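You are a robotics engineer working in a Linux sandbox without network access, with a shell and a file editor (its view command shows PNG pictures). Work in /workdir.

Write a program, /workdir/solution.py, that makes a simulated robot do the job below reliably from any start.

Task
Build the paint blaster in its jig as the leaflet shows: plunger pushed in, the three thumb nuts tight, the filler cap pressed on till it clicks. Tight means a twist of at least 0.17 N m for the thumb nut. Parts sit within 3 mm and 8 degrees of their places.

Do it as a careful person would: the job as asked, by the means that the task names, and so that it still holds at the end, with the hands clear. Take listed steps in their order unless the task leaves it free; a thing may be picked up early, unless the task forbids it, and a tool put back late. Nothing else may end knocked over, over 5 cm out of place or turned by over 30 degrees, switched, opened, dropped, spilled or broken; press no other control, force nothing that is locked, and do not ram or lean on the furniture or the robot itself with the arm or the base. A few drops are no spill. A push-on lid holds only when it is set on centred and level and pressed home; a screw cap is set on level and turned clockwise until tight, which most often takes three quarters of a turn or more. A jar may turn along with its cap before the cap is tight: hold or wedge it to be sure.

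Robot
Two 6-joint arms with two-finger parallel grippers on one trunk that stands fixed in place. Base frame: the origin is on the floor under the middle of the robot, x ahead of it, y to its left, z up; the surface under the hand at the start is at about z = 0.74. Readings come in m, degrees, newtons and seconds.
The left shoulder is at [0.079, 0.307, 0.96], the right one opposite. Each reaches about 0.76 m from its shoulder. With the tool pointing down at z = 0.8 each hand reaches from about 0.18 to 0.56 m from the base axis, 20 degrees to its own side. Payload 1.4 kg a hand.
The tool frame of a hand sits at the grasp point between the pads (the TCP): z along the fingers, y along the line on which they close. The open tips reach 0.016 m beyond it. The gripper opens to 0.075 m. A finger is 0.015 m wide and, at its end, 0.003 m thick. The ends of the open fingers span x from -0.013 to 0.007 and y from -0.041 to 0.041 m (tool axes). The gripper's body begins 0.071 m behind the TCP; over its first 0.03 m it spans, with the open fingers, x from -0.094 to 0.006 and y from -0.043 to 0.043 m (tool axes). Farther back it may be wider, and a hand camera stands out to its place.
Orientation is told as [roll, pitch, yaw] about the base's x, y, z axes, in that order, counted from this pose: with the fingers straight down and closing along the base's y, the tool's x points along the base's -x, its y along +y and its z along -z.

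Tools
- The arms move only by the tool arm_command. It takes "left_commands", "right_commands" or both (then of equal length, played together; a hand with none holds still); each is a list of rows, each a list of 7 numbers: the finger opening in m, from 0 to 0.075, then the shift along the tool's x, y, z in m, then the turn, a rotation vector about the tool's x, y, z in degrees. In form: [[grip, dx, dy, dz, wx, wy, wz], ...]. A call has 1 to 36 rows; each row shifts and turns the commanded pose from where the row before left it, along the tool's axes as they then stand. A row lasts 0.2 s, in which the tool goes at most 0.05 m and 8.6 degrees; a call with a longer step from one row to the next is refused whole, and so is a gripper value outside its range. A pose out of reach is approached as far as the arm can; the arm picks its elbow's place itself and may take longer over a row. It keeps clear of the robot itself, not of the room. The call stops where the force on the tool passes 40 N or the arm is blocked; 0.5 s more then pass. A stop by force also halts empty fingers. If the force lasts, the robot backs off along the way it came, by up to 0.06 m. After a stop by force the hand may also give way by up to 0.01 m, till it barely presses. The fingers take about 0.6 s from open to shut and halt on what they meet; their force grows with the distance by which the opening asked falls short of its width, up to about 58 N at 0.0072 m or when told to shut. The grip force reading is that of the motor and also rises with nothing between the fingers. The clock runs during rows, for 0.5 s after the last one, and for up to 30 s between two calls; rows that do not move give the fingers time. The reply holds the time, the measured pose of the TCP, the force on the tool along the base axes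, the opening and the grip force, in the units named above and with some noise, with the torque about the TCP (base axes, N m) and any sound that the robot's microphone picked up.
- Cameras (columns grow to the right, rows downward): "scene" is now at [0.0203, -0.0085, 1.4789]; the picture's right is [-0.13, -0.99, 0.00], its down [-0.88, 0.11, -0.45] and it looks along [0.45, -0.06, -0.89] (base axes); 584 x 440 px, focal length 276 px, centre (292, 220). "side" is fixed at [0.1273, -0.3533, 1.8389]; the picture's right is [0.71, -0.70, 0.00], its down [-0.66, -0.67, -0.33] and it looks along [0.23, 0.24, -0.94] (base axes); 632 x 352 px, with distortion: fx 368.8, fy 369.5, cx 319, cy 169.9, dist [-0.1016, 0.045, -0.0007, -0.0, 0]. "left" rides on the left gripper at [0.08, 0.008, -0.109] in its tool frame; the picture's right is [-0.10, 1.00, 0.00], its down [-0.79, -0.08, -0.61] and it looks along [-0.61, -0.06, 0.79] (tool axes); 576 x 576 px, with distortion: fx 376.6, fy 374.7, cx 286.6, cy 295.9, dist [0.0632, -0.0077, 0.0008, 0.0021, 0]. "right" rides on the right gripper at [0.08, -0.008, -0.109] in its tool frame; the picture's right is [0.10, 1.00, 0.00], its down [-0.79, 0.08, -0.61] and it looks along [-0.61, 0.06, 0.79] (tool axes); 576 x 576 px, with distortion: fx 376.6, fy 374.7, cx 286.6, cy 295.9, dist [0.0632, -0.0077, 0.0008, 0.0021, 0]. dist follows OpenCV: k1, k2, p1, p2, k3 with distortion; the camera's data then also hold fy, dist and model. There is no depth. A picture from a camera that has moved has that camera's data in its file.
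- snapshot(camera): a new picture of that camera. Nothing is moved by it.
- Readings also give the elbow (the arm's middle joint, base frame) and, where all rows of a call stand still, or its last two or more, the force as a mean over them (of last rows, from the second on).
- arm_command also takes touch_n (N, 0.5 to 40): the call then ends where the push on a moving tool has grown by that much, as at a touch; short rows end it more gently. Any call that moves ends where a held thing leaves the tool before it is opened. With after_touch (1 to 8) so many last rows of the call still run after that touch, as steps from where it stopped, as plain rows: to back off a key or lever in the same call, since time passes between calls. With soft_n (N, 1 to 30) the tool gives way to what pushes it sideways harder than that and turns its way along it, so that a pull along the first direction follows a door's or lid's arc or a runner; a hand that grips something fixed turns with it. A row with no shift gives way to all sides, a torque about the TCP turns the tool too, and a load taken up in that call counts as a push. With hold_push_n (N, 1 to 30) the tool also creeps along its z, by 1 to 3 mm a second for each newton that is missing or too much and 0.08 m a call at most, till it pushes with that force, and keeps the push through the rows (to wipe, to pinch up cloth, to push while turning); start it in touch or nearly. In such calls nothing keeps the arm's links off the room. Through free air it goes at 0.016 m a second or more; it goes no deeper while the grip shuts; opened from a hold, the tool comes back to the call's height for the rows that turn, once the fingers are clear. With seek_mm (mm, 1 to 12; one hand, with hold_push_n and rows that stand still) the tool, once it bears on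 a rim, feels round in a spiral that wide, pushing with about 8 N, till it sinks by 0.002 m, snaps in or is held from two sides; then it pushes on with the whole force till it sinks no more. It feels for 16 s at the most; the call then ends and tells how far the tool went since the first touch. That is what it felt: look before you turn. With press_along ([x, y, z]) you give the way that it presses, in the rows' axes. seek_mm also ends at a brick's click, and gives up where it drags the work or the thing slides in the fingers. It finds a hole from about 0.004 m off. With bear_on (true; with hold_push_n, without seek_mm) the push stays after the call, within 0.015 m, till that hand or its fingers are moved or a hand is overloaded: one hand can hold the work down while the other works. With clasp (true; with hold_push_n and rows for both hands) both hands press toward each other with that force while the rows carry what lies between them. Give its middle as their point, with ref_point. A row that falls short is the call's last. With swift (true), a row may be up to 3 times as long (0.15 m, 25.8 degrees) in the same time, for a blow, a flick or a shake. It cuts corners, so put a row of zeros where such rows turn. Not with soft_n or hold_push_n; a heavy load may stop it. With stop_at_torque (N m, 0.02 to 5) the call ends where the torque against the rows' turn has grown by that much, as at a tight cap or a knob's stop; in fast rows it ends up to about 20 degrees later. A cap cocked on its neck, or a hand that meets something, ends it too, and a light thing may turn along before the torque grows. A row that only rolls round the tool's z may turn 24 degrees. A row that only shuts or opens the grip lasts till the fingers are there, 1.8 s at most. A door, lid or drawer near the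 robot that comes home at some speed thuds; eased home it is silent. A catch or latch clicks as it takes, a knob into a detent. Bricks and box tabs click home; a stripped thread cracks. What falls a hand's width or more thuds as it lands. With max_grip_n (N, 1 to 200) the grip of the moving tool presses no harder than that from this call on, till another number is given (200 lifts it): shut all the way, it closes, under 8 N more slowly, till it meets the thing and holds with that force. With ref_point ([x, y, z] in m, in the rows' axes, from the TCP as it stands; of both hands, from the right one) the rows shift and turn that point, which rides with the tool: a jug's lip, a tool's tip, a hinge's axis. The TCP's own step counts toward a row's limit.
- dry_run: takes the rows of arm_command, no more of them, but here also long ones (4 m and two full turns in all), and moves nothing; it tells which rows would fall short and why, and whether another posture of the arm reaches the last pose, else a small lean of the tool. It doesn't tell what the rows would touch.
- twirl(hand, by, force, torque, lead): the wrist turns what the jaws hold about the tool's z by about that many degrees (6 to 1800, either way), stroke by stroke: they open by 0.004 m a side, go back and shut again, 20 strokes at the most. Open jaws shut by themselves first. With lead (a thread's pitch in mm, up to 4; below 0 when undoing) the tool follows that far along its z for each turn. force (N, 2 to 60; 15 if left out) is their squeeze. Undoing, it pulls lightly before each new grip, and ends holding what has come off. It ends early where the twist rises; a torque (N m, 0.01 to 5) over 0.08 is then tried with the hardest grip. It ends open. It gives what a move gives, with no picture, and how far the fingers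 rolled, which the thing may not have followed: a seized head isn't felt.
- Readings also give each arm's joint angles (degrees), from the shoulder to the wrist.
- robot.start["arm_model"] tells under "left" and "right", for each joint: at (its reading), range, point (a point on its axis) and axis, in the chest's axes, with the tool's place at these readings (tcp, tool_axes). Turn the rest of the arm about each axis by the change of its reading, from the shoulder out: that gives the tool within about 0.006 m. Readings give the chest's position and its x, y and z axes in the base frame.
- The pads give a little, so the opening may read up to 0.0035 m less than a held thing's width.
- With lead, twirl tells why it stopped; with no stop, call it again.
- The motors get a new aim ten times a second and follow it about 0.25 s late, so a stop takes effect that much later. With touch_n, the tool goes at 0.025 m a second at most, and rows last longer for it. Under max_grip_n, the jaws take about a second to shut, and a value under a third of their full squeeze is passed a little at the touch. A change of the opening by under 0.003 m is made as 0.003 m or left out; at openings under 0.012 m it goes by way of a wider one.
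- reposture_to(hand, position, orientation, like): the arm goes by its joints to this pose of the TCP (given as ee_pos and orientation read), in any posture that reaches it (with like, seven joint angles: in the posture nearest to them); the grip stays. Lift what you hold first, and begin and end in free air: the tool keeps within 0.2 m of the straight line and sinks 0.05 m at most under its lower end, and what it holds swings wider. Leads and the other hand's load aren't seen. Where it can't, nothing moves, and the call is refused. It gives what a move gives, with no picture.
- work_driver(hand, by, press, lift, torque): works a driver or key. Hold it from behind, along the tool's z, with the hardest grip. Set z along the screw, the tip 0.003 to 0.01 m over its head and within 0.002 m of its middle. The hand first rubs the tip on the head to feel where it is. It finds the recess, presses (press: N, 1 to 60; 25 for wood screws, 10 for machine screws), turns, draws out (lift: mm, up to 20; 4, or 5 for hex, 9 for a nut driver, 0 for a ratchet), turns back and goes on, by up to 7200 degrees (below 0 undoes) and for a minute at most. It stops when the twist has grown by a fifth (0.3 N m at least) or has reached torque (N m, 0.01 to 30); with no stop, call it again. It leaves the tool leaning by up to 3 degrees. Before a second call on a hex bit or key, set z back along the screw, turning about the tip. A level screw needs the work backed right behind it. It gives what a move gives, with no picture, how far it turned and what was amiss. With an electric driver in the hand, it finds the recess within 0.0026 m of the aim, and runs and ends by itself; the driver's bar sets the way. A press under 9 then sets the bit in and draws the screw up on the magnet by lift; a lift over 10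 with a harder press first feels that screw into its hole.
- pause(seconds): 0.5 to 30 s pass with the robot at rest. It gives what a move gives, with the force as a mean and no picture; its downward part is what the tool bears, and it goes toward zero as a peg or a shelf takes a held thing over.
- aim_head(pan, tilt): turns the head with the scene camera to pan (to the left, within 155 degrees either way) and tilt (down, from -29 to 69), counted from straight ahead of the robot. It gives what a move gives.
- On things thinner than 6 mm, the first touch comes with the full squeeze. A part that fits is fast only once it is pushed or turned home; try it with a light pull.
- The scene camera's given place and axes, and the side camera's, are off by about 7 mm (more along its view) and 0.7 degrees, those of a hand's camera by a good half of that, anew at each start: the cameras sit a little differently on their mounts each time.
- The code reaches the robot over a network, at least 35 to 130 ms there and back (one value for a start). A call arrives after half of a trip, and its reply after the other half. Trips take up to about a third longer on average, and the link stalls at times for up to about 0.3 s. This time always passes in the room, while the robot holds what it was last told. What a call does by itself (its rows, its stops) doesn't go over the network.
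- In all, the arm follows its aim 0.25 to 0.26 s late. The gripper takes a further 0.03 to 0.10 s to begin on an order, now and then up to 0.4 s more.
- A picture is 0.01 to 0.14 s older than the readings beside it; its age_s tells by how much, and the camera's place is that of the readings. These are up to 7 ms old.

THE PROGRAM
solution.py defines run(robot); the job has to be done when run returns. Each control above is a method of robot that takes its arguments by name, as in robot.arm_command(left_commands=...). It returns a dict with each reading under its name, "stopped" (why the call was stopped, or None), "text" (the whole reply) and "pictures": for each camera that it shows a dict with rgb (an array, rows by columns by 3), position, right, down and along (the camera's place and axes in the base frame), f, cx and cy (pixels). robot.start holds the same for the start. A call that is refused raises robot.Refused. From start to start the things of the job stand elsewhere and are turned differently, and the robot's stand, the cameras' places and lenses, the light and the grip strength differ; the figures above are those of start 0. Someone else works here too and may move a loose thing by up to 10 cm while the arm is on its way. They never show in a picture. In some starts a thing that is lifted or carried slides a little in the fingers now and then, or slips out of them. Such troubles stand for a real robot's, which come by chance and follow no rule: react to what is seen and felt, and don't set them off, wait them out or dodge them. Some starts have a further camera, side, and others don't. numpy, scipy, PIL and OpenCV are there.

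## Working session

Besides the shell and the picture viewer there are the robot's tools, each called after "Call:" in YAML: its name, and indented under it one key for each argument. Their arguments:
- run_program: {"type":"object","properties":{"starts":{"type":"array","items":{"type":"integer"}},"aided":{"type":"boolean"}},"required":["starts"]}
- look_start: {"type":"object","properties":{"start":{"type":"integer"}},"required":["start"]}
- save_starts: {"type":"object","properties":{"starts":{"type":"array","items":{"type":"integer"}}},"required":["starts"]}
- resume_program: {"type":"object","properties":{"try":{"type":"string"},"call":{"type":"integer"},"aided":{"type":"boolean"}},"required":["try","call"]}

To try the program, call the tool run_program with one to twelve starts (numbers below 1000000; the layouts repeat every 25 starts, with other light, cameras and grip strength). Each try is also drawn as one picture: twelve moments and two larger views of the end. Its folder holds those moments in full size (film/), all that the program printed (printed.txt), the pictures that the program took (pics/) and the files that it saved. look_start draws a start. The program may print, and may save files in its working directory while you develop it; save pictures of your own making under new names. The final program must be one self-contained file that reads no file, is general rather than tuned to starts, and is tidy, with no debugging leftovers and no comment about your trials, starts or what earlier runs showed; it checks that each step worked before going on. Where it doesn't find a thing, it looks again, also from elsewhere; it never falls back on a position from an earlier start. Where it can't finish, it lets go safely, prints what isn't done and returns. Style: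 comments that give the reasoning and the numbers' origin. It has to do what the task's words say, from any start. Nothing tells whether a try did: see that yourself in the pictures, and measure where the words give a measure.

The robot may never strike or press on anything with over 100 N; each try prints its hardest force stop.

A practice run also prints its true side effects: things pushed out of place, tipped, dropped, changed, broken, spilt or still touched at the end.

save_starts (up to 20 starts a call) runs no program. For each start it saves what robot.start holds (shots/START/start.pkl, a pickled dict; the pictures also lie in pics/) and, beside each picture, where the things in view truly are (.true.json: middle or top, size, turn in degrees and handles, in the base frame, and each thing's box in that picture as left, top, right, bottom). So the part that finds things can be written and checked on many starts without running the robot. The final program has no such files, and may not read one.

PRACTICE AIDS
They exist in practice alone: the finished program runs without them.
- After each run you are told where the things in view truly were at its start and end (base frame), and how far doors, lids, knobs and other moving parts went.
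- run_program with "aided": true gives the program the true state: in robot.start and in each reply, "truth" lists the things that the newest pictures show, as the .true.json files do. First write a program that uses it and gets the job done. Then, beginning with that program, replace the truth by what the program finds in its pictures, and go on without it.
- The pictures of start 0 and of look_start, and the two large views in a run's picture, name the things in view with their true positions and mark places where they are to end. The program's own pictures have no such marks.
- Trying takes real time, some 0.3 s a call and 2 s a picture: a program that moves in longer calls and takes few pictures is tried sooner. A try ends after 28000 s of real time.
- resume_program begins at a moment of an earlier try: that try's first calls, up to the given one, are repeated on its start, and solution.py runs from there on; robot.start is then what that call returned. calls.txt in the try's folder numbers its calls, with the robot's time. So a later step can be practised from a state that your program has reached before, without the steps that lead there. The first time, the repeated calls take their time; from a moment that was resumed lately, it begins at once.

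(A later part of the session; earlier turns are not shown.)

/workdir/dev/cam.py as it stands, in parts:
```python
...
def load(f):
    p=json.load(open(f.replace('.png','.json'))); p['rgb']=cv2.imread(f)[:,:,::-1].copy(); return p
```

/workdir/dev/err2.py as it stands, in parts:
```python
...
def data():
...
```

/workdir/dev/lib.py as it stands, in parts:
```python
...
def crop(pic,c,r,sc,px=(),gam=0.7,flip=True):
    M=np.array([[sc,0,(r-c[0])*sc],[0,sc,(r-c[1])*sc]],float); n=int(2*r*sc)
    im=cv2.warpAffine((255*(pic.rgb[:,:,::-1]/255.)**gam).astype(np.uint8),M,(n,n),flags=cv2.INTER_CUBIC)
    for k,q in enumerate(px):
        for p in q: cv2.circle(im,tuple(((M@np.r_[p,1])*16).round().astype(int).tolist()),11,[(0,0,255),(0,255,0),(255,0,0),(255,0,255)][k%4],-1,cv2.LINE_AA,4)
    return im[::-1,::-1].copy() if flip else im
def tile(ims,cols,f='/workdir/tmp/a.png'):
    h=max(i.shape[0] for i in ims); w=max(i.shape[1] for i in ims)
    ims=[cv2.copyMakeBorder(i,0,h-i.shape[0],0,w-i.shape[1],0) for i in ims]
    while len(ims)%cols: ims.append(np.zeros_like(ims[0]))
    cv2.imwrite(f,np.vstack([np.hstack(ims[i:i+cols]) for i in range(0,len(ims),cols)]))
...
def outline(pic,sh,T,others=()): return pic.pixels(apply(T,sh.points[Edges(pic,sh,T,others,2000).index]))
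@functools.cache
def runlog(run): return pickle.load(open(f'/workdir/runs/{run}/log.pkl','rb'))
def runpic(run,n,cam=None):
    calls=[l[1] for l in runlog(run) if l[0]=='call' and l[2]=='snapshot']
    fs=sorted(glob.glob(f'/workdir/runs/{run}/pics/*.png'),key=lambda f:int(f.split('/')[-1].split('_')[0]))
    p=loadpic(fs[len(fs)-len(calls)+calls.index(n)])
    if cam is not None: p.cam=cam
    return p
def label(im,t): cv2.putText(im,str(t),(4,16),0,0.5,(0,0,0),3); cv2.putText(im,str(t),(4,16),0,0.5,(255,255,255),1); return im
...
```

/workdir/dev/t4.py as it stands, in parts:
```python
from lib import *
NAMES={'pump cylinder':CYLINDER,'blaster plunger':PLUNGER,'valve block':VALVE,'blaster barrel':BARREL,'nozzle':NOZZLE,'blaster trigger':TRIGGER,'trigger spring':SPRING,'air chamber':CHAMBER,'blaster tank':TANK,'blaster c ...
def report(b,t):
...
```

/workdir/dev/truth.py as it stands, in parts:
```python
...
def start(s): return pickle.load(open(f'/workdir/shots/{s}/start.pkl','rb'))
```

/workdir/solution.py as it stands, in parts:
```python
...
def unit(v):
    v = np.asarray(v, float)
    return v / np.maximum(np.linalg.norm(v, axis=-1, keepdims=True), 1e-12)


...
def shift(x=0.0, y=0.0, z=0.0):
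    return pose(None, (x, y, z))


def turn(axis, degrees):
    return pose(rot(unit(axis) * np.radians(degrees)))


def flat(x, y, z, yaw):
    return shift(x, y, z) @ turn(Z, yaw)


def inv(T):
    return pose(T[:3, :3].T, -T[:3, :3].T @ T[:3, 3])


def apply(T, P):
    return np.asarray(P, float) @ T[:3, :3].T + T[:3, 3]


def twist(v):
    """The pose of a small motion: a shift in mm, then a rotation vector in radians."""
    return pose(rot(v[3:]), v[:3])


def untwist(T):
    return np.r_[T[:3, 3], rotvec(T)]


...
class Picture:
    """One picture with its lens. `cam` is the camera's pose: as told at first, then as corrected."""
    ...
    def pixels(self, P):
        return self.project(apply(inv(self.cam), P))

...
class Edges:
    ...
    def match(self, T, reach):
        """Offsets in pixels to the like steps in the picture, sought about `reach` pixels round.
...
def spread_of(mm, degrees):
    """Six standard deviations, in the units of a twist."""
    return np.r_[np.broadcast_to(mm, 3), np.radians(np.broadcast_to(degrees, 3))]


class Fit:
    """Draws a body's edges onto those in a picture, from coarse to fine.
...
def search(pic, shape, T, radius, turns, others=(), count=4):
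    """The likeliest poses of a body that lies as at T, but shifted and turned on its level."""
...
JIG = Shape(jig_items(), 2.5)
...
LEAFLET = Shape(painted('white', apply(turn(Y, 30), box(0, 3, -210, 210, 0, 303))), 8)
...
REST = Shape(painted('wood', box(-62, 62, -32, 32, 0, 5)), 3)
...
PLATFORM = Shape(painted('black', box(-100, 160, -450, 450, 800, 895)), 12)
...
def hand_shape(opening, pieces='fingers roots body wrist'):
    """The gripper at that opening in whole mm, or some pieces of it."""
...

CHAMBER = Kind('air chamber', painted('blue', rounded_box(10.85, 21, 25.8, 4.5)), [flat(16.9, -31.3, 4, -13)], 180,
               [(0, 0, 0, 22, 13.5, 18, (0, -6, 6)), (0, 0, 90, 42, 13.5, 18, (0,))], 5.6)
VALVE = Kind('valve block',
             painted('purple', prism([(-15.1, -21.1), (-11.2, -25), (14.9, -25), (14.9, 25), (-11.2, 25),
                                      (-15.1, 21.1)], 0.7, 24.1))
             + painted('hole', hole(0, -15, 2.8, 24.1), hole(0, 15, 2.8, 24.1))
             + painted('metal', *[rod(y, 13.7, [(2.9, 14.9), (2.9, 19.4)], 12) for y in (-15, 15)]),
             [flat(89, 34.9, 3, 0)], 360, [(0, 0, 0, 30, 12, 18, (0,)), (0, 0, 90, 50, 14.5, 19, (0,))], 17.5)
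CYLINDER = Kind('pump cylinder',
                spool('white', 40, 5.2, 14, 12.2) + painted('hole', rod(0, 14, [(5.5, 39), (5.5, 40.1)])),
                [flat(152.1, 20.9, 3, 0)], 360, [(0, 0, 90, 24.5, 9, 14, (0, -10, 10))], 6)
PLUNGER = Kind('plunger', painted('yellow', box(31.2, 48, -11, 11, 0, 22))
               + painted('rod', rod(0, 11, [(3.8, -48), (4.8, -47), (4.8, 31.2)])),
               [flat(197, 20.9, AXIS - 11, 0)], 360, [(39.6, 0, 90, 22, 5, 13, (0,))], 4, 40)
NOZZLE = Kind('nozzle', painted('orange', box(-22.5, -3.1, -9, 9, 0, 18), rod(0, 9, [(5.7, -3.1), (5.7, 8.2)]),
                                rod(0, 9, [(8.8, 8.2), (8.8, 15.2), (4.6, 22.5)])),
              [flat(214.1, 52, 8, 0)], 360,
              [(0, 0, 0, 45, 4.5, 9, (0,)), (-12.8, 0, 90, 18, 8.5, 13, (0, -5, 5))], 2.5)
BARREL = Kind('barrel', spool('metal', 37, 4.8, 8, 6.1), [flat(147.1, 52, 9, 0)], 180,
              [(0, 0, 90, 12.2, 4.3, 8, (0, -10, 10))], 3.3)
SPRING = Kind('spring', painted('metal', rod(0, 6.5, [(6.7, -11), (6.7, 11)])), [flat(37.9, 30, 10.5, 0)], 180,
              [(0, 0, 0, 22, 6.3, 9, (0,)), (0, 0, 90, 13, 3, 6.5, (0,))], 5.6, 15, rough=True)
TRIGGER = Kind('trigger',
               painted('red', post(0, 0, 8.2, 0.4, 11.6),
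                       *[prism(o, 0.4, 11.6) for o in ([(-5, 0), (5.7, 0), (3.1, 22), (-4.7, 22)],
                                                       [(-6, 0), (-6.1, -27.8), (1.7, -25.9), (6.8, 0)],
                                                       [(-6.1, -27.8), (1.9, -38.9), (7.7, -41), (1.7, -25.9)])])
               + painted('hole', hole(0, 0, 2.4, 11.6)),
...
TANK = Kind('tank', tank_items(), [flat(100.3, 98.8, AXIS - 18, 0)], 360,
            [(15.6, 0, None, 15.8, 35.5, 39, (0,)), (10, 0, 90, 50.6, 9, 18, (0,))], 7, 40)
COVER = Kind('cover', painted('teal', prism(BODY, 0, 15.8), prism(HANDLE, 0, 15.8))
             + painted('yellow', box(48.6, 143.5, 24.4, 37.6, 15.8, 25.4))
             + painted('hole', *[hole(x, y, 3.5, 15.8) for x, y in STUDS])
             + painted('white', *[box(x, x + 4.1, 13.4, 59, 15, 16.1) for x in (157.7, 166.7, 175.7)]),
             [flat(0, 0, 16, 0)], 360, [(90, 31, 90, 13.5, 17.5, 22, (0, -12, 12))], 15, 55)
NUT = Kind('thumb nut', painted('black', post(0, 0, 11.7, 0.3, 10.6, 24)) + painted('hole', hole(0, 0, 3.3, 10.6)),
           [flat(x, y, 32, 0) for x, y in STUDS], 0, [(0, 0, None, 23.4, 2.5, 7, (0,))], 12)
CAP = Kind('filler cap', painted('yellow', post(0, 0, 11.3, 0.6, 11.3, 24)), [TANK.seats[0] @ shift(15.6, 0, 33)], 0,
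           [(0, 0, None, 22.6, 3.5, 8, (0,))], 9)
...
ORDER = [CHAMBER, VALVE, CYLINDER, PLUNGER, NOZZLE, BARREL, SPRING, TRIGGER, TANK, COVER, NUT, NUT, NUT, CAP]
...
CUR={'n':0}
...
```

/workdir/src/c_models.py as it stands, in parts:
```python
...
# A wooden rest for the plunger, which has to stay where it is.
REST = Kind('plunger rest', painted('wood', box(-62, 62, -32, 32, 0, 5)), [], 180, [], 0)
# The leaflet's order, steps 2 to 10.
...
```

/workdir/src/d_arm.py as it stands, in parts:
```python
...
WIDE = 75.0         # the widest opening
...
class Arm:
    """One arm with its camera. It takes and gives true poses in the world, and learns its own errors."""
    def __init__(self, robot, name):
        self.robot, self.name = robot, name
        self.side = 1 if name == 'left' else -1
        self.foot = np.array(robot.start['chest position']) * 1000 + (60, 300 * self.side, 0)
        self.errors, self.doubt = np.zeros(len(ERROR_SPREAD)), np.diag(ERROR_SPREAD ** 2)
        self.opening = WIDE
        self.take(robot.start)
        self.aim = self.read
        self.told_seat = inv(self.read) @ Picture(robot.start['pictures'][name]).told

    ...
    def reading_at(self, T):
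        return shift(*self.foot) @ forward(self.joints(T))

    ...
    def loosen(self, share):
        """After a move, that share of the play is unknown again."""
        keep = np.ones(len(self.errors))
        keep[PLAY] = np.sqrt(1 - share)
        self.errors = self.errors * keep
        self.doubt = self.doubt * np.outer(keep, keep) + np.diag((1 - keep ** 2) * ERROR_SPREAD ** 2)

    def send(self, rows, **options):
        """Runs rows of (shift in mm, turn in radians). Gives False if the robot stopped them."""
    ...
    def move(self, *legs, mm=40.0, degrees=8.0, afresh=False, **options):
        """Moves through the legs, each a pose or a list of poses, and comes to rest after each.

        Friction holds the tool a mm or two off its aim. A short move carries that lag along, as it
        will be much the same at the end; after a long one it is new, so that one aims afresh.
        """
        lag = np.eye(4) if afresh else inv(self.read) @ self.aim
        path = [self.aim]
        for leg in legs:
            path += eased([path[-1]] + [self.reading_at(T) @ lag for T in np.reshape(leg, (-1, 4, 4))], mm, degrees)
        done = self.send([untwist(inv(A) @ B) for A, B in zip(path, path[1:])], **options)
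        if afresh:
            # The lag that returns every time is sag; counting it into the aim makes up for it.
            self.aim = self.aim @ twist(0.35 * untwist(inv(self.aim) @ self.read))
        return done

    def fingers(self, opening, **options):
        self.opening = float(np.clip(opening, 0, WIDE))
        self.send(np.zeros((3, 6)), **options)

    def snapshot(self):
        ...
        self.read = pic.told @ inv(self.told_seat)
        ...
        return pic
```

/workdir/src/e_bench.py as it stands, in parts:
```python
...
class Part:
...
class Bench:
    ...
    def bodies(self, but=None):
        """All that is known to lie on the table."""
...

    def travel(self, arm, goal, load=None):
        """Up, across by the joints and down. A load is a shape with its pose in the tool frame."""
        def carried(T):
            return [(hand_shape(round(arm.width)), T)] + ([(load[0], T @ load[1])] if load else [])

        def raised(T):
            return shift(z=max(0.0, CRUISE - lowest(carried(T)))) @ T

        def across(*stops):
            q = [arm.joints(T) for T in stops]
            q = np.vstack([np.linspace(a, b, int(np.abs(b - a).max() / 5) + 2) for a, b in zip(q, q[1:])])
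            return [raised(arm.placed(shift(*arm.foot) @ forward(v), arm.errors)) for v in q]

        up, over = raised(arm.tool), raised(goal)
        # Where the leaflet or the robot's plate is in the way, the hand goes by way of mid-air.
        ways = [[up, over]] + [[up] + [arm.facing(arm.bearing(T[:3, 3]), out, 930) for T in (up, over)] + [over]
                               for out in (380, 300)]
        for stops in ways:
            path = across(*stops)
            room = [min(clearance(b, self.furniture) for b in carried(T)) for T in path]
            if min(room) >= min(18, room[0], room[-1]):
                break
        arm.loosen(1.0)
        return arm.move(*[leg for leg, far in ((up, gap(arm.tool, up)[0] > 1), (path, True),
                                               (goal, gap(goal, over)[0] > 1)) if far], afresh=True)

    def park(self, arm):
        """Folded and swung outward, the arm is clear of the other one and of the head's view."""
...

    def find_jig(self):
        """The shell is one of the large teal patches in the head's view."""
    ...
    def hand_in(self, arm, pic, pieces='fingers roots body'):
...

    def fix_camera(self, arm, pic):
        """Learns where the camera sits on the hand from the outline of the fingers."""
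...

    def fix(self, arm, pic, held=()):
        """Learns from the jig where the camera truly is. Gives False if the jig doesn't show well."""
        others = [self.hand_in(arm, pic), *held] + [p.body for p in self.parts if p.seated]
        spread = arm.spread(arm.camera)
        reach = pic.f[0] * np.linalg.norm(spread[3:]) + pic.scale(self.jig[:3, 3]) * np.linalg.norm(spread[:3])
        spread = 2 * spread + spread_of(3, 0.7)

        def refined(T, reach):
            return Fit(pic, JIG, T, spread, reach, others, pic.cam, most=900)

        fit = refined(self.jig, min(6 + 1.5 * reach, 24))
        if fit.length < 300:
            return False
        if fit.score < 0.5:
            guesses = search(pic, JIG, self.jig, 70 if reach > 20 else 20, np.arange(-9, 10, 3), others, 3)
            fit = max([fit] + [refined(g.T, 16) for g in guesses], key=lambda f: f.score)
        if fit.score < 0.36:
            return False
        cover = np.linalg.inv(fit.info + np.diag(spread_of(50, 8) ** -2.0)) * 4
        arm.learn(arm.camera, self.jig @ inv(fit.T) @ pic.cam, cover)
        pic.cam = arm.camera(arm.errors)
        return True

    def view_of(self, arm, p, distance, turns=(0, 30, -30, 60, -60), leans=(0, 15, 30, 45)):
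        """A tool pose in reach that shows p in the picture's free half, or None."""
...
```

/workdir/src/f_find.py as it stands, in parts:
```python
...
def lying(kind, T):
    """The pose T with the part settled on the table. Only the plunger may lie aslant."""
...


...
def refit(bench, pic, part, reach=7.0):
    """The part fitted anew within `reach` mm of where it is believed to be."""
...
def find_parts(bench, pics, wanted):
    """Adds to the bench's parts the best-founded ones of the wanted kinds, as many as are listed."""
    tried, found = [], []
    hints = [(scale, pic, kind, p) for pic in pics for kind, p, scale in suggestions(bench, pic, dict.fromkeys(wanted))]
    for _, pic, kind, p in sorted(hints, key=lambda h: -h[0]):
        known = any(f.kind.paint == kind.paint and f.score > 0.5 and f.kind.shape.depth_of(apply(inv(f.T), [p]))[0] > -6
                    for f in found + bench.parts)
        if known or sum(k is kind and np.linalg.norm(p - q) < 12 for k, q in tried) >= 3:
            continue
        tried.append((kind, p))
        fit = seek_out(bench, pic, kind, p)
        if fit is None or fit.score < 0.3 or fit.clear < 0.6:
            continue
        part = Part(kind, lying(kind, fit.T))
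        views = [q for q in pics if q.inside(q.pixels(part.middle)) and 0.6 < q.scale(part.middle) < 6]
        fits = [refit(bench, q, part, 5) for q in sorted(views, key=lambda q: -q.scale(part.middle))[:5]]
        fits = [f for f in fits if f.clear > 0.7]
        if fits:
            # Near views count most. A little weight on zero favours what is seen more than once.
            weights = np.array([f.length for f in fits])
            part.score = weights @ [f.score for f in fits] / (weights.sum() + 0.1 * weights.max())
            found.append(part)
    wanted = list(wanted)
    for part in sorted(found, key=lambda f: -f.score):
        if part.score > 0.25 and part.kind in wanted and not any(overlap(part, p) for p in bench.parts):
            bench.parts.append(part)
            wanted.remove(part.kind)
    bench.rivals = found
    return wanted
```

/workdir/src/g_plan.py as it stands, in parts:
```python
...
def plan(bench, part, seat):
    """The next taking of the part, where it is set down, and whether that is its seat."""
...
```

```bash
cd /workdir; cat > src/h_handle.py <<'E'
# ---------------------------------------------------------------------------------------------
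# Taking and setting down.
# ---------------------------------------------------------------------------------------------
class Again(Exception):
    """This attempt came to nothing; the part has to be looked for and taken anew."""


def take(bench, part, hold):
    """Takes the part off the table. Its pose in the tool frame is kept as arm.held."""
    arm, grasp, kind = hold.arm, hold.grasp, part.kind
    G = inv(part.T) @ hold.T @ grasp.T
    arm.opening = min(grasp.width + hold.spare, WIDE)
    bench.travel(arm, shift(z=60) @ part.T @ G)
    for rise, reach in ((20, 12), (0, 4)):
        pic = bench.look(arm)
        fit = refit(bench, pic, part, reach)
        say('take', kind.name, rise, fit.score, small(inv(part.T) @ fit.T))  # dev
        if fit.score < 0.3:
            raise Again
        part.T = lying(kind, fit.T)
        arm.move(shift(z=rise) @ part.T @ G)
    pic = bench.look(arm)  # dev
    fit = refit(bench, pic, part, 3)  # dev
    say('down', fit.score, small(inv(part.T) @ fit.T), 'tool off', small(inv(part.T @ G) @ arm.tool))  # dev
    arm.fingers(0, max_grip_n=kind.squeeze)
    say('width', arm.width, grasp.width)  # dev
    if abs(arm.width - grasp.width + 1) > 4:
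        raise Again
    error = untwist(inv(arm.tool) @ part.T @ G) * (1, 0, 1, 0.5, 1, 0.5)
    arm.load, arm.held = part, twist(error) @ inv(G)
    arm.move(shift(z=30) @ arm.tool)
    check_load(bench, arm, bench.look(arm))


def check_load(bench, arm, pic):
    part, tool = arm.load, pic.cam @ inv(arm.seat())
    fit = Fit(pic, part.kind.shape, tool @ arm.held, spread_of((1.5, 0.7, 1.5), (1, 1.5, 1.5)), 7.5,
              [pic.hand] + bench.bodies(but=part), tool)
    say('held', fit.score, small(inv(tool) @ fit.T @ inv(arm.held)), arm.width)  # dev
    if fit.score > 0.3:
        arm.held = inv(tool) @ fit.T
    part.T = tool @ arm.held


def bring(bench, arm, T, tolerance=0.5):
    """Brings the load to T by sight."""
    for _ in range(4):
        arm.move(T @ inv(arm.held))
        check_load(bench, arm, bench.look(arm))
        off = untwist(inv(T) @ arm.load.T)
        say('off', small(inv(T) @ arm.load.T))  # dev
        if np.linalg.norm(off[:2]) < tolerance:
            break


def set_in(bench, part, hold):
    arm, kind = hold.arm, part.kind
    T = hold.T
    bench.travel(arm, shift(z=kind.rim + 30) @ T @ inv(arm.held))
    check_load(bench, arm, bench.look(arm))
    bring(bench, arm, shift(z=kind.rim + 3) @ T)
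    arm.press(-Z, 8, seek_mm=4)
    check_load(bench, arm, bench.look(arm))
    say('pressed', small(inv(T) @ part.T))  # dev
    let_go(bench, arm, hold.spare)
    part.seated = True
    fit = Fit(bench.look(arm), kind.shape, T, spread_of(3, 3), 7.5, bench.bodies(but=part))
    part.T = fit.T
    say('RESULT', kind.name, fit.score, small(inv(T) @ part.T))  # dev


def let_go(bench, arm, spare):
    arm.fingers(arm.width + spare + 1)
    arm.load = None
    arm.move(shift(z=45) @ arm.tool)


def lay_down(bench, part, hold):
    arm = hold.arm
    bench.travel(arm, shift(z=15) @ hold.T @ inv(arm.held))
    arm.move(shift(z=1) @ hold.T @ inv(arm.held))
    part.T = lying(part.kind, arm.tool @ arm.held)
    let_go(bench, arm, hold.spare)


def install(bench, part, seat):
    for _ in range(3):
        first, end, home = plan(bench, part, seat)
        say('PLAN', part.kind.name, first.arm.name, first.grasp.lean, home)  # dev
        for arm in bench.arms:
            if arm is not first.arm:
                bench.park(arm)
        take(bench, part, first)
        if home:
            return set_in(bench, part, end)
        lay_down(bench, part, end)
E
python - <<'E'
def sub(f,a,b,n=1):
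    s=open(f).read(); assert s.count(a)>=1,(f,a); open(f,'w').write(s.replace(a,b,n))
sub('src/d_arm.py',"        self.opening = WIDE\n","        self.opening, self.load, self.held = WIDE, None, None\n")
sub('src/d_arm.py','''    def fingers(self''','''    def press(self, way, force, rows=5, **options):
        """Presses along a direction in the world till the push has that force."""
        step = inv(self.reading_at(self.tool)) @ self.reading_at(shift(*way) @ self.tool)
        return self.send(np.zeros((rows, 6)), hold_push_n=force, press_along=unit(step[:3, 3]).tolist(), **options)

    def fingers(self''')
sub('src/e_bench.py','''    def travel(self, arm, goal, load=None):
        """Up, across by the joints and down. A load is a shape with its pose in the tool frame."""
        def carried(T):
            return [(hand_shape(round(arm.width)), T)] + ([(load[0], T @ load[1])] if load else [])
''','''    def travel(self, arm, goal):
        """Up, across by the joints and down."""
        def carried(T):
            return [(hand_shape(round(arm.width)), T)] + ([(arm.load.kind.shape, T @ arm.held)] if arm.load else [])
''')
sub('src/e_bench.py','''    def fix(self, arm, pic, held=()):''','''    def look(self, arm):
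        """A picture from the hand's camera, with its pose as well known as can be."""
        pic = arm.snapshot()
        if not arm.load and arm.width > 40:
            self.fix_camera(arm, pic)
        pic.fixed = self.fix(arm, pic)
        pic.hand = self.hand_in(arm, pic)
        return pic

    def fix(self, arm, pic):''')
sub('src/e_bench.py','''        others = [self.hand_in(arm, pic), *held] + [p.body for p in self.parts if p.seated]
''','''        others = [self.hand_in(arm, pic)] + [p.body for p in self.parts if p.seated]
        if arm.load:
            others.append((arm.load.kind.shape, arm.tool @ arm.held))
''')
sub('src/d_arm.py','''        if afresh:
            # The lag''','''        self.loosen(0.5)
        if afresh:
            # The lag''')
sub('src/f_find.py',"    bench.rivals = found\n","    bench.rivals = found  # dev\n")
E
cat > dev/hooks.py <<'E'
# dev only: logging
import pickle as _pk, time as _tm, base64 as _b64, traceback as _tb
LOG=[]; CUR={'n':0,'t0':_tm.process_time()}
class Log:
    def __init__(s,robot): s.r=robot; s.start=robot.start; s.Refused=robot.Refused
    def __getattr__(s,n):
        f=getattr(s.r,n)
        def g(**k):
            CUR['n']+=1
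            r=f(**k)
            for p in (r.get('pictures') or {}).values(): p['call']=CUR['n']
            LOG.append(('call',CUR['n'],n,k,{a:b for a,b in r.items() if a!='pictures'}))
            if r.get('truth'): CUR['truth']=r['truth']
            return r
        return g
_pi=Picture.__init__
def _pinit(self,data): _pi(self,data); self.call=data.get('call',0)
Picture.__init__=_pinit
SHAPES={id(k.shape):k.name for k in ORDER+[REST]}; SHAPES[id(JIG)]='jig'
_fi=Fit.__init__
def _finit(self,pic,shape,T,*a,**k):
    _fi(self,pic,shape,T,*a,**k)
    if id(shape) in SHAPES and k.get('most')!=250: note('fit',pic.call,SHAPES[id(shape)],pic.cam,T,self.T,self.score,self.clear,self.length)
Fit.__init__=_finit
def note(*a): LOG.append(('note',CUR['n'])+a)
def small(T): return '['+' '.join(f'{v:.1f}' for v in untwist(T)*[1,1,1,57.3,57.3,57.3])+']'
def say(*a): note('say',' '.join(f'{v:.2f}' if isinstance(v,(float,np.floating)) else str(v) for v in a))
def save(): _pk.dump(LOG,open('log.pkl','wb')); print('calls',CUR['n'],'cpu',round(_tm.process_time()-CUR['t0']))
KINDS={k.name:k for k in ORDER+[REST]}
def keep_state(b,tag):
    note('state',tag,dict(jig=b.jig,leaf=b.furniture[1][1],parts=[(p.kind.name,p.T,p.score,p.seated) for p in b.parts],
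        arms=[{k:(b.parts.index(v) if isinstance(v,Part) else v) for k,v in vars(a).items() if k!='robot'} for a in b.arms]))
def restore(robot,s):
    b=Bench.__new__(Bench); b.robot=robot; b.jig=s['jig']; b.furniture=[(PLATFORM,np.eye(4)),(LEAFLET,s['leaf'])]; b.parts=[]; b.arms=[]
    for n,T,sc,se in s['parts']: p=Part(KINDS[n],T,sc); p.seated=se; b.parts.append(p)
    for d in s['arms']:
        a=Arm.__new__(Arm); vars(a).update(d); a.robot=robot; b.arms.append(a)
        if a.load is not None: a.load=b.parts[a.load]
    return b
TRUE={'pump cylinder':CYLINDER,'blaster plunger':PLUNGER,'valve block':VALVE,'blaster barrel':BARREL,'nozzle':NOZZLE,'blaster trigger':TRIGGER,'trigger spring':SPRING,'air chamber':CHAMBER,'blaster tank':TANK,'blaster cover':COVER,'filler cap':CAP,'thumb nut':NUT,'plunger rest':REST}
OFF={VALVE:(-2.4,0),TRIGGER:(-1,9.5),TANK:(0,5.2),COVER:(-103.5,5)}
def parts_from_truth(b,t):
    S=[x for x in t if 'shell' in x['name']][0]['centre']
    M=b.jig@inv(flat(S[0]*1000,S[1]*1000,748,-90)@shift(-103.5,5,0))
    for x in t:
        k=TRUE.get(x['name'])
        if k:
            T=M@flat(x['centre'][0]*1000,x['centre'][1]*1000,740,x['yaw'])@shift(*OFF.get(k,(0,0)))
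            if k is PLUNGER: T=T@shift(z=x['centre'][2]*1000-740)@turn(Y,-4.5)@shift(z=-11)
            b.parts.append(Part(k,T))
STATE=None
np.set_printoptions(precision=2,suppress=True,linewidth=170)
E
cat > dev/build.py <<'E'
"""build.py [final] | build.py x_file.py [run tag]  (the state kept under that tag in that run is embedded)"""
import glob,sys,re,pickle,base64
src=[open(f).read().rstrip('\n') for f in sorted(glob.glob('/workdir/src/*.py'))]
if sys.argv[1:]==['final']: src=[re.sub(r'(?m)^.*# dev\n?','',s).rstrip('\n') for s in src]
else:
    src+=[open('/workdir/dev/'+f).read() for f in ('hooks.py',sys.argv[1])]
    S={}
    for a in sys.argv[2:]:
        run,tag=a.split(':'); run=glob.glob(f'/workdir/runs/{run}*')[0]
        l=[l for l in pickle.load(open(f'{run}/log.pkl','rb')) if l[2]=='state' and str(l[3])==tag][0]
        print('resume',run.split('/')[-1],'call',l[1]); S[a]=(l[1],l[3],l[4])
    if S: src.append(f"STATE=_pk.loads(_b64.b64decode({base64.b64encode(pickle.dumps(S))!r}))")
open('/workdir/solution.py','w').write('\n\n\n'.join(src)+'\n')
E
cat > dev/x_try.py <<'E'
def begin(robot):
    if STATE:
        here=np.r_[robot.start['left_ee_pos'],robot.start['right_ee_pos']]*1000
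        n,tag,s=min(STATE.values(),key=lambda v:np.abs(np.r_[v[2]['arms'][0]['read'][:3,3],v[2]['arms'][1]['read'][:3,3]]-here).max())
        CUR['n']=n; return restore(robot,s),tag
    b=Bench(robot)
    for a in b.arms: b.park(a)
    b.find_jig()
    t=CUR['truth']+[x for x in robot.start['truth'] if not any(y['name']==x['name'] and np.abs(np.subtract(x['centre'],y['centre'])).max()<.004 for y in CUR['truth'])]
    parts_from_truth(b,t)
    for a in b.arms:
        for d,t in ((400,0),(280,70),(280,-70),(260,0)):
            T=b.view_of(a,apply(b.jig,(105,0,0)),d,[t+k for k in (0,-20,20,-40,40,-70,70)])
            if T is not None: b.travel(a,T); b.look(a)
        b.park(a)
    return b,0
def run(robot):
    robot=Log(robot)
    try:
        b,i0=begin(robot)
        for i,k in enumerate(ORDER):
            if i<i0 or i not in STEPS: continue
            keep_state(b,i)
            seat=b.jig@k.seats[ORDER[:i].count(k)]
            p=next((p for p in b.parts if p.kind is k and not p.seated),None)
            try: install(b,p,seat)
            except (Again,Failed,AttributeError) as e:
                say('FAILED',k.name,repr(e)); print('FAILED',k.name,repr(e))
                for a in b.arms: a.load=None; a.fingers(a.width+10); a.move(shift(z=40)@a.tool)
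        keep_state(b,14)
        for a in b.arms: b.park(a)
    finally: save()
STEPS=[0,1,2,4,5,6,7,8,9]
E
cat >> dev/lib.py <<'E'
def RUN(r): return sorted(glob.glob(f'/workdir/runs/{r}*'))[0].split('/')[-1]
def show(run,calls,r=110,sc=2.0,cols=4,names=None,over=True):
    run=RUN(run); K={k.name:k.shape for k in ORDER+[REST]}; K['jig']=JIG; ims=[]
    for c in calls:
        pic=runpic(run,c); F={}
        for l in runlog(run):
            if l[2]=='fit' and l[3]==c and (names is None or l[4] in names): F[l[4]]=l
        px=[]; mid=pic.size/2
        for n,l in F.items():
            pic.cam=l[5]; px.append(outline(pic,K[n],l[7])[::2])
            if n!='jig': mid=pic.pixels(apply(l[7],K[n].middle))
        if r>=288: mid=pic.size/2
        ims.append(label(crop(pic,mid,r,sc,px if over else ()),f"{c} "+' '.join(f'{n[:5]} {l[8]:.2f}' for n,l in F.items())))
    tile(ims,min(cols,len(ims)))
E
cat > dev/p.py <<'E'
"""p.py run [from] [to] [regex]: what was said"""
import sys,glob,pickle,re
run=sorted(glob.glob(f'/workdir/runs/{sys.argv[1]}*'))[0]; a=int(sys.argv[2]) if len(sys.argv)>2 else 0; b=int(sys.argv[3]) if len(sys.argv)>3 else 1e9
pat=sys.argv[4] if len(sys.argv)>4 else ''
for l in pickle.load(open(run+'/log.pkl','rb')):
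    if not a<=l[1]<=b: continue
    s=None
    if l[0]=='note' and l[2]=='say': s=l[3]
    if l[0]=='call' and l[2]!='snapshot':
        t=[x for x in l[4]['text'].split('\n') if not re.match(r'(time_s|left_|right_|chest|head pan|truth|Truth)',x) and x.strip()]
        if t and (l[4]['stopped'] or any(k in l[3] for k in('hold_push_n','by','stop_at_torque')) or 'ound' in ' '.join(t)): s='>> '+' '.join(t)[:330]
    if s and re.search(pat,s): print(l[1],s)
E
python dev/build.py x_try.py; python -c "import solution"
```

```text
(no output)
```

Call:
run_program:
  starts: [5]
  aided: true

```text
start 5: the program ran to its end; ended at 407 s after 221 calls; force stops 0; side effects: squirt shell was pushed out of place; picture: runs/014_start5/film.png
truly, at the start (base frame, m): pump cylinder middle [0.579, -0.362, 0.754], turned 77.0 degrees; blaster plunger middle [0.568, 0.166, 0.749], turned -71.0 degrees; valve block middle [0.469, -0.324, 0.753], turned 69.0 degrees; blaster barrel middle [0.458, -0.242, 0.748], turned 70.0 degrees; nozzle middle [0.239, -0.146, 0.749], turned 146.0 degrees; blaster trigger middle [0.23, -0.002, 0.746], turned -145.0 degrees; trigger spring middle [0.613, 0.336, 0.746], turned 106.0 degrees; air chamber middle [0.546, -0.241, 0.753], turned 56.0 degrees; blaster tank middle [0.396, 0.394, 0.761], turned 63.0 degrees; blaster cover middle [0.235, 0.306, 0.754], turned -101.0 degrees; filler cap middle [0.539, -0.189, 0.746], turned 105.0 degrees; thumb nut middle [0.358, -0.241, 0.745], turned -55.0 degrees; thumb nut middle [0.564, -0.079, 0.745], turned -6.0 degrees; thumb nut middle [0.449, -0.429, 0.745], turned -16.0 degrees; studded blaster shell middle [0.375, 0.016, 0.771], turned -90.0 degrees; plunger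 rest middle [0.5, 0.365, 0.745], turned -90.0 degrees
truly, at the end (base frame, m): pump cylinder middle [0.579, -0.362, 0.754], turned 77.0 degrees; blaster plunger middle [0.568, 0.166, 0.749], turned -71.0 degrees; valve block middle [0.424, 0.019, 0.778], turned -166.0 degrees; blaster barrel middle [0.448, -0.051, 0.773], turned 98.0 degrees; nozzle middle [0.421, -0.097, 0.766], turned -75.0 degrees; blaster trigger middle [0.23, -0.002, 0.746], turned -145.0 degrees; trigger spring middle [0.409, 0.089, 0.754], turned 99.0 degrees; air chamber middle [0.348, -0.019, 0.759], turned 146.0 degrees; blaster tank middle [0.474, 0.056, 0.769], turned -113.0 degrees; blaster cover middle [0.383, 0.076, 0.792], turned -90.0 degrees; filler cap middle [0.539, -0.189, 0.746], turned 105.0 degrees; thumb nut middle [0.358, -0.241, 0.745], turned -55.0 degrees; thumb nut middle [0.564, -0.079, 0.745], turned -6.0 degrees; thumb nut middle [0.449, -0.429, 0.745], turned -16.0 degrees; plunger rest middle [0.5, 0.365, 0.745], turned -90.0 degrees
FAILED pump cylinder Failed('the pump cylinder is out of reach')
FAILED trigger Failed('the trigger is out of reach')
calls 221 cpu 47
```

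```bash
cd /workdir; python dev/p.py 014 0 110; python - <<'E'
import sys; sys.path.insert(0,'dev')
from lib import *
L=runlog('014_start5'); print([l for l in L if l[2]=='state'][0][4]['jig'], [l for l in L if l[2]=='state'][0][4]['leaf'])
E
```

```text
20 PLAN air chamber right 10 True
22 take air chamber 20 0.87 [0.4 -4.3 -3.1 0.0 -0.1 0.2]
24 take air chamber 0 0.85 [-0.4 -0.5 -3.6 0.1 -0.1 0.0]
26 down 0.75 [-1.6 -1.4 -2.8 0.2 -0.1 -0.2] tool off [0.4 -0.2 0.8 0.1 -0.1 0.1]
27 width 21.40 22
29 held 0.73 [-0.5 0.2 1.9 -0.1 0.3 0.1] 21.40
31 held 0.25 [0.6 -0.1 0.1 0.2 -0.3 0.3] 21.40
33 held 0.25 [-0.4 -0.0 0.9 0.1 -0.2 0.0] 21.40
33 off [0.9 0.5 0.4 0.0 -0.0 -0.1]
35 held 0.26 [-0.5 -0.1 1.0 0.1 -0.2 0.2] 21.40
35 off [0.7 0.5 -0.1 0.0 -0.1 -0.1]
37 held 0.25 [3.5 -0.1 -2.1 0.3 -1.2 0.7] 21.40
37 off [-1.0 1.2 -2.3 0.1 0.2 0.2]
39 held 0.27 [-0.6 -0.0 1.1 0.1 -0.1 0.1] 21.40
39 off [0.5 0.3 -0.4 -0.0 0.0 0.2]
40 >> right joints allow a turn about the tool's z of: [40.0, -190.0] the right tool went since the first touch: [0.0007, -0.0002, -0.0017]
41 held 0.21 [0.3 0.1 0.6 -0.2 0.3 0.9] 21.40
41 pressed [5.4 -2.7 3.5 -3.5 -6.2 -0.5]
44 RESULT air chamber 0.13 [-6.8 0.8 0.6 0.5 -0.2 -4.2]
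44 PLAN valve block right 0 False
46 take valve block 20 0.60 [-16.8 6.7 -1.9 0.3 -0.2 -0.6]
48 take valve block 0 0.58 [1.0 -2.0 -1.9 -0.2 -0.2 -0.2]
50 down 0.60 [-0.4 0.4 -2.1 -0.2 -0.3 0.2] tool off [-2.4 -3.1 -6.2 -0.1 -0.8 -0.1]
51 width 29.50 30
53 held 0.54 [1.1 0.2 2.3 0.1 -0.2 0.7] 29.50
57 PLAN valve block right 10 True
59 take valve block 20 0.68 [2.4 2.7 -1.0 0.2 -0.4 -0.3]
61 take valve block 0 0.68 [-0.5 -0.3 -1.1 0.2 -0.4 0.1]
63 down 0.59 [1.1 -0.5 -0.9 0.4 -0.7 -0.0] tool off [-0.9 -2.3 1.1 0.0 0.1 0.2]
64 width 29.30 30
66 held 0.51 [1.6 0.1 0.5 0.6 -0.2 0.2] 29.30
68 held 0.43 [0.2 0.0 -0.1 -0.1 0.7 -0.2] 29.30
70 held 0.44 [-0.5 0.1 0.4 0.1 0.6 -0.3] 29.30
70 off [1.1 0.9 4.2 -0.7 -0.2 0.3]
72 held 0.44 [-0.0 0.1 -0.0 0.1 0.1 -0.2] 29.30
72 off [0.4 0.4 4.1 -0.2 0.1 0.6]
74 held 0.44 [-0.0 0.1 0.1 -0.0 0.0 -0.1] 29.30
74 off [0.6 0.7 3.4 0.0 -0.2 0.3]
76 held 0.44 [0.0 -0.0 -0.1 -0.1 -0.0 -0.1] 29.30
76 off [0.1 0.6 3.4 0.1 -0.1 0.4]
77 >> right joints allow a turn about the tool's z of: [70.0, -170.0] the right tool went since the first touch: [0.0002, 0.0001, 0.0006]
78 held 0.40 [0.1 -0.0 -0.3 -0.0 0.1 0.0] 29.30
78 pressed [1.2 2.9 24.8 1.0 2.3 0.9]
81 RESULT valve block 0.05 [-0.2 -2.2 -0.7 -1.5 3.2 -4.7]
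81 FAILED pump cylinder Failed('the pump cylinder is out of reach')
85 PLAN nozzle right -12 False
88 take nozzle 20 0.66 [7.9 0.9 0.8 0.4 -0.0 0.1]
90 take nozzle 0 0.67 [-5.7 -0.4 2.1 0.4 -0.0 -0.3]
92 down 0.54 [0.1 1.3 1.8 0.7 -0.1 -0.2] tool off [2.0 0.6 -0.6 0.2 0.1 -0.3]
93 width 44.50 45
95 held 0.56 [1.4 0.4 -2.2 -0.2 0.8 0.2] 44.50
99 PLAN nozzle right 0 True
101 take nozzle 20 0.71 [-1.2 0.1 3.1 -0.3 -0.0 1.1]
103 take nozzle 0 0.66 [-0.2 0.0 2.1 -0.2 0.1 -0.0]
105 down 0.66 [-0.1 0.1 1.4 -0.1 0.2 -0.1] tool off [-0.4 -0.9 0.3 -0.1 -0.1 -0.1]
106 width 44.50 45
108 held 0.66 [1.0 -0.3 -1.1 -0.6 1.1 -0.3] 44.50
110 held 0.52 [-0.4 0.0 0.5 -0.9 -0.1 -0.3] 44.50
[[  0.     1.     0.   380.74]
 [ -1.     0.     0.   126.52]
 [  0.     0.     1.   748.  ]
 [  0.     0.     0.     1.  ]] [[  1.    -0.03  -0.02 645.93]
 [  0.03   1.    -0.01 -66.9 ]
 [  0.02   0.01   1.   733.66]
 [  0.     0.     0.     1.  ]]
```

View /workdir/runs/014_start5/film.png

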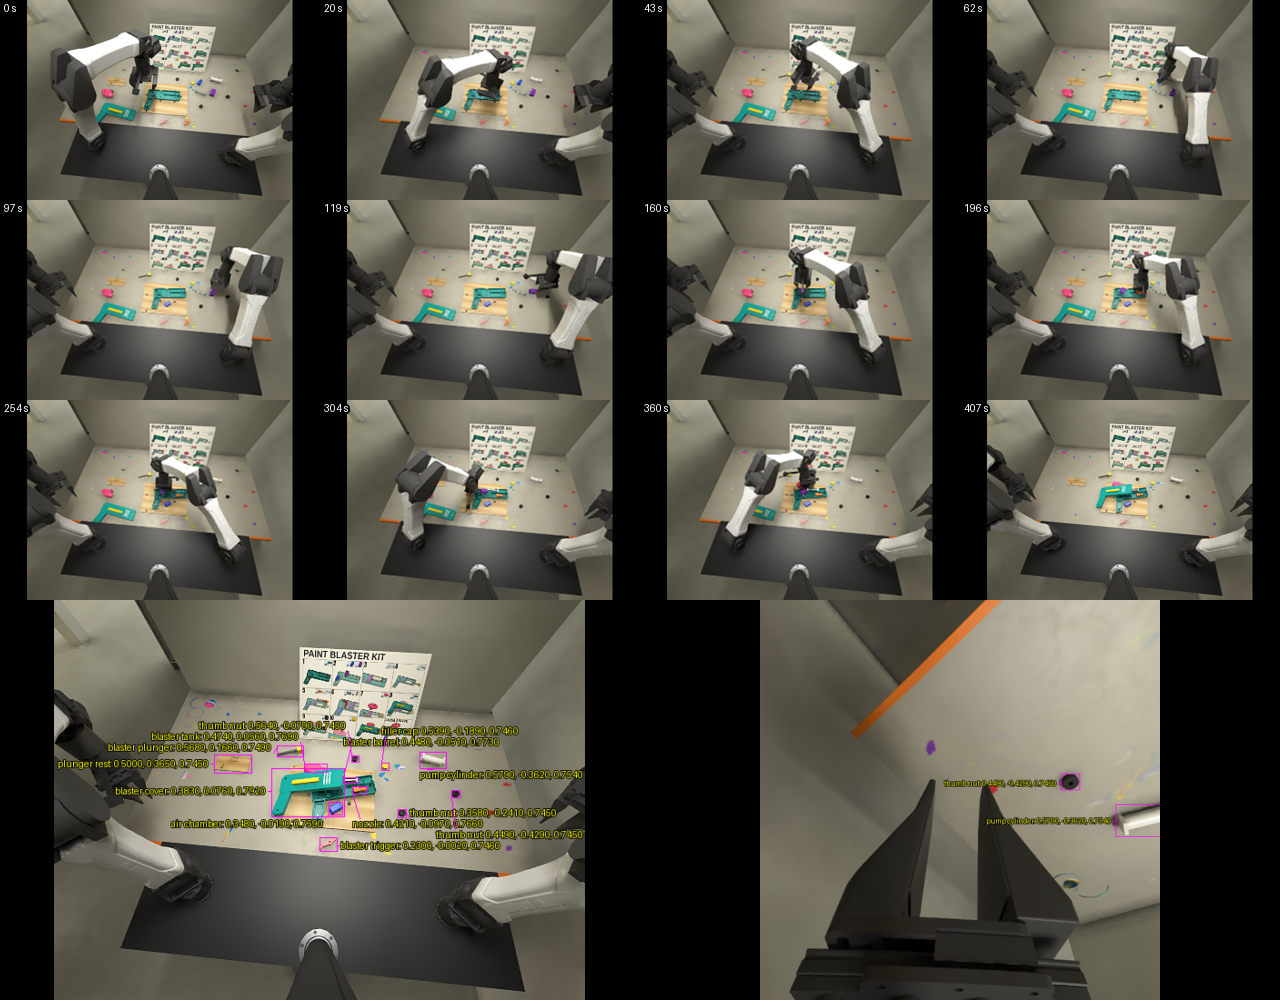

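```bash
cd /workdir/dev; python - <<'E'
from lib import *
show('014',[26,29,31,35,39,41,44,46],r=288,sc=0.8)
E
```

```text
(no output)
```

View /workdir/tmp/a.png

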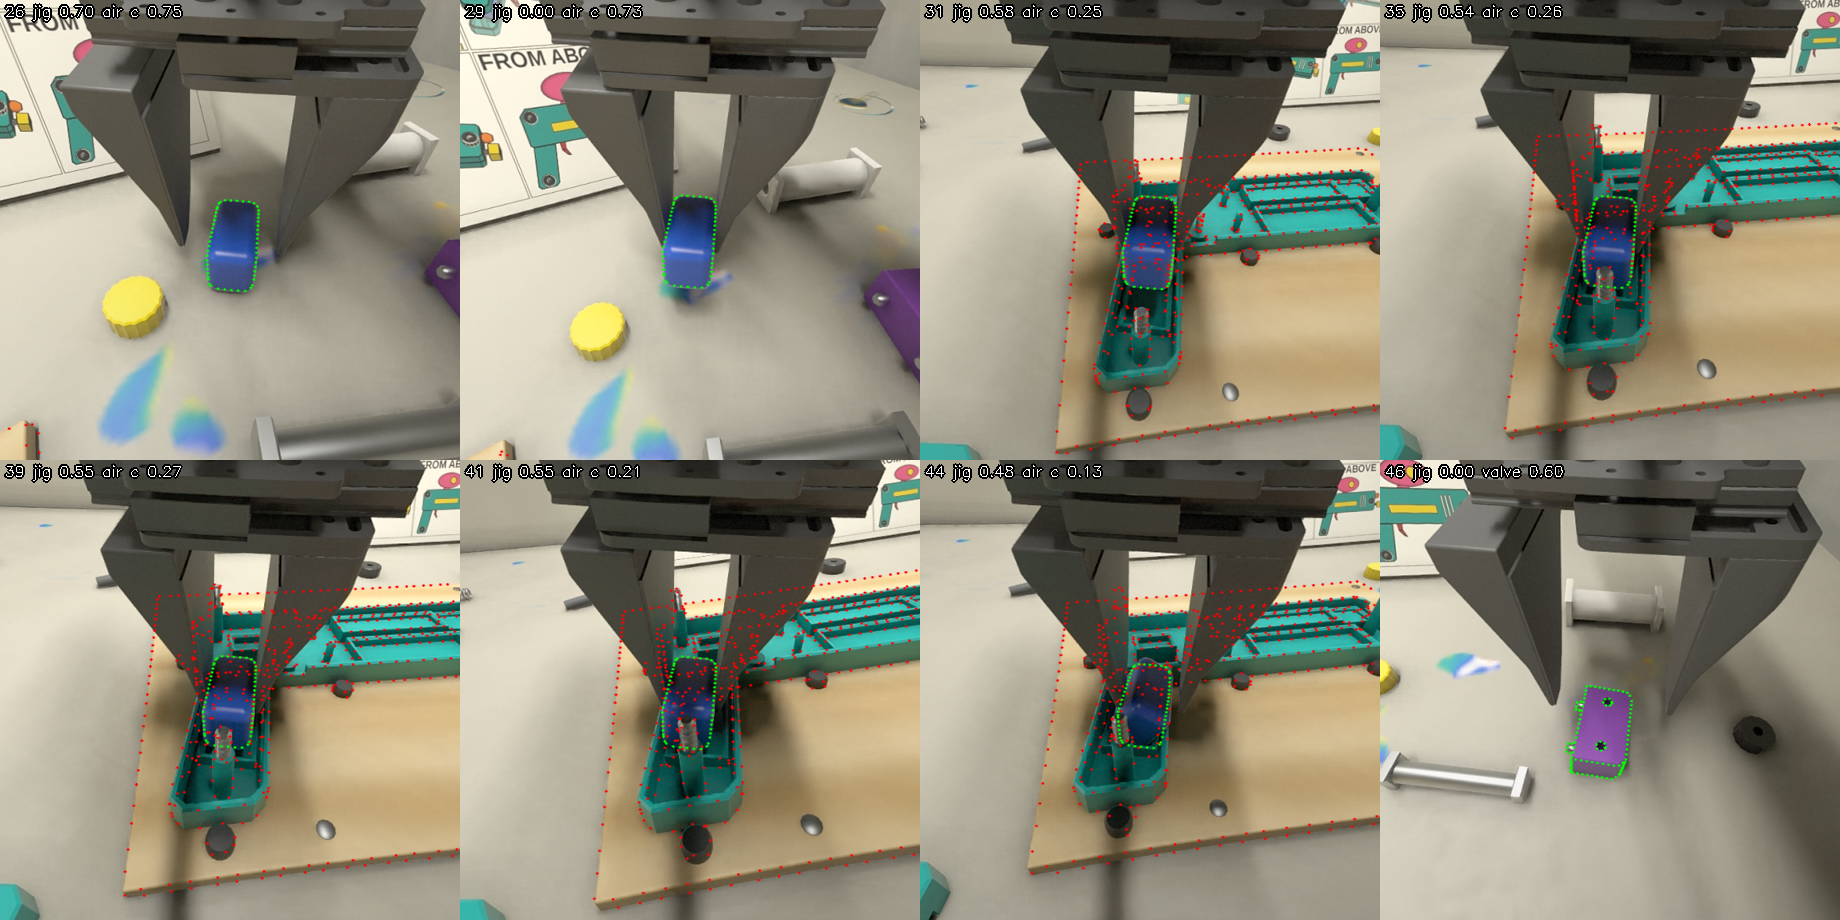

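```bash
cd /workdir/dev; python - <<'E'
from lib import *
show('014',[39,41,44],r=190,sc=1.6,over=False)
L=runlog('014_start5')
for l in L:
    if l[0]=='call' and 36<=l[1]<=44 and l[2]!='snapshot':
        r=l[4]; print(l[1],r['time_s'],r['right_ee_pos'],r['right_orientation'],r['right_force'],r['right_moment'],r['right_gripper_width'],r['right_finger_force'],{k:v for k,v in l[3].items() if 'comm' not in k})
print([l for l in L if l[1]==40 and l[0]=='call'][0][4]['text'][:1500])
E
```

```text
36 69.9 [0.3431, 0.1077, 0.7889] [1.7, -10.4, -17.1] [-4.2, -5.9, 0.7] [0.08, -0.01, -0.03] 0.0214 25.4 {}
38 70.8 [0.3443, 0.1092, 0.7911] [2.0, -10.5, -17.2] [0.3, 0.0, 1.1] [0.01, 0.04, -0.02] 0.0214 25.3 {}
40 89.1 [0.3444, 0.111, 0.7852] [8.5, -13.1, -19.2] [3.0, 2.7, 10.5] [0.04, -0.02, -0.03] 0.0214 25.2 {'hold_push_n': 8, 'press_along': [0.18182101483702853, -0.03333245764965947, 0.9827665367881971], 'seek_mm': 4}
42 90.6 [0.3419, 0.1109, 0.7825] [8.5, -13.0, -19.1] [0.9, 0.0, 6.2] [0.02, 0.05, 0.01] 0.0265 0.3 {}
43 91.6 [0.3303, 0.0988, 0.7947] [3.6, -11.5, -18.2] [-3.0, -3.7, 0.3] [0.06, -0.09, -0.02] 0.0265 0.6 {}
time_s: 89.1
left_ee_pos: [0.222, 0.4607, 0.9789]
left_orientation: [1.7, -1.4, 44.3]
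left_force: [0.2, 1.0, 1.6]
left_mean force: [0.37, 0.22, 0.16]
left_moment: [0.0, -0.01, 0.01]
left_gripper_width: 0.075
left_finger_force: 0.2
left_joint angles: [-43.7, -1.3, 0.0, 106.0, 73.9, 91.7, 0.7]
left_elbow: [0.0697, 0.3099, 1.2241]
right_ee_pos: [0.3444, 0.111, 0.7852]
right_orientation: [8.5, -13.1, -19.2]
right_force: [3.0, 2.7, 10.5]
right_mean force: [0.58, -0.7, 8.8]
right_moment: [0.04, -0.02, -0.03]
right_gripper_width: 0.0214
right_finger_force: 25.2
right_joint angles: [53.9, 52.1, 0.0, 73.7, 42.1, 99.9, 71.0]
right_elbow: [0.1939, -0.1161, 1.1221]
right joints allow a turn about the tool's z of: [40.0, -190.0]
the right tool went since the first touch: [0.0007, -0.0002, -0.0017]
chest position: [0.0001, -0.0001, 0.9599]
chest axes: [[1.0, 0.0, 0.0001], [0.0, 1.0, 0.0], [-0.0001, 0.0, 1.0]]
head pan, tilt: [5.4, 63.8]
```

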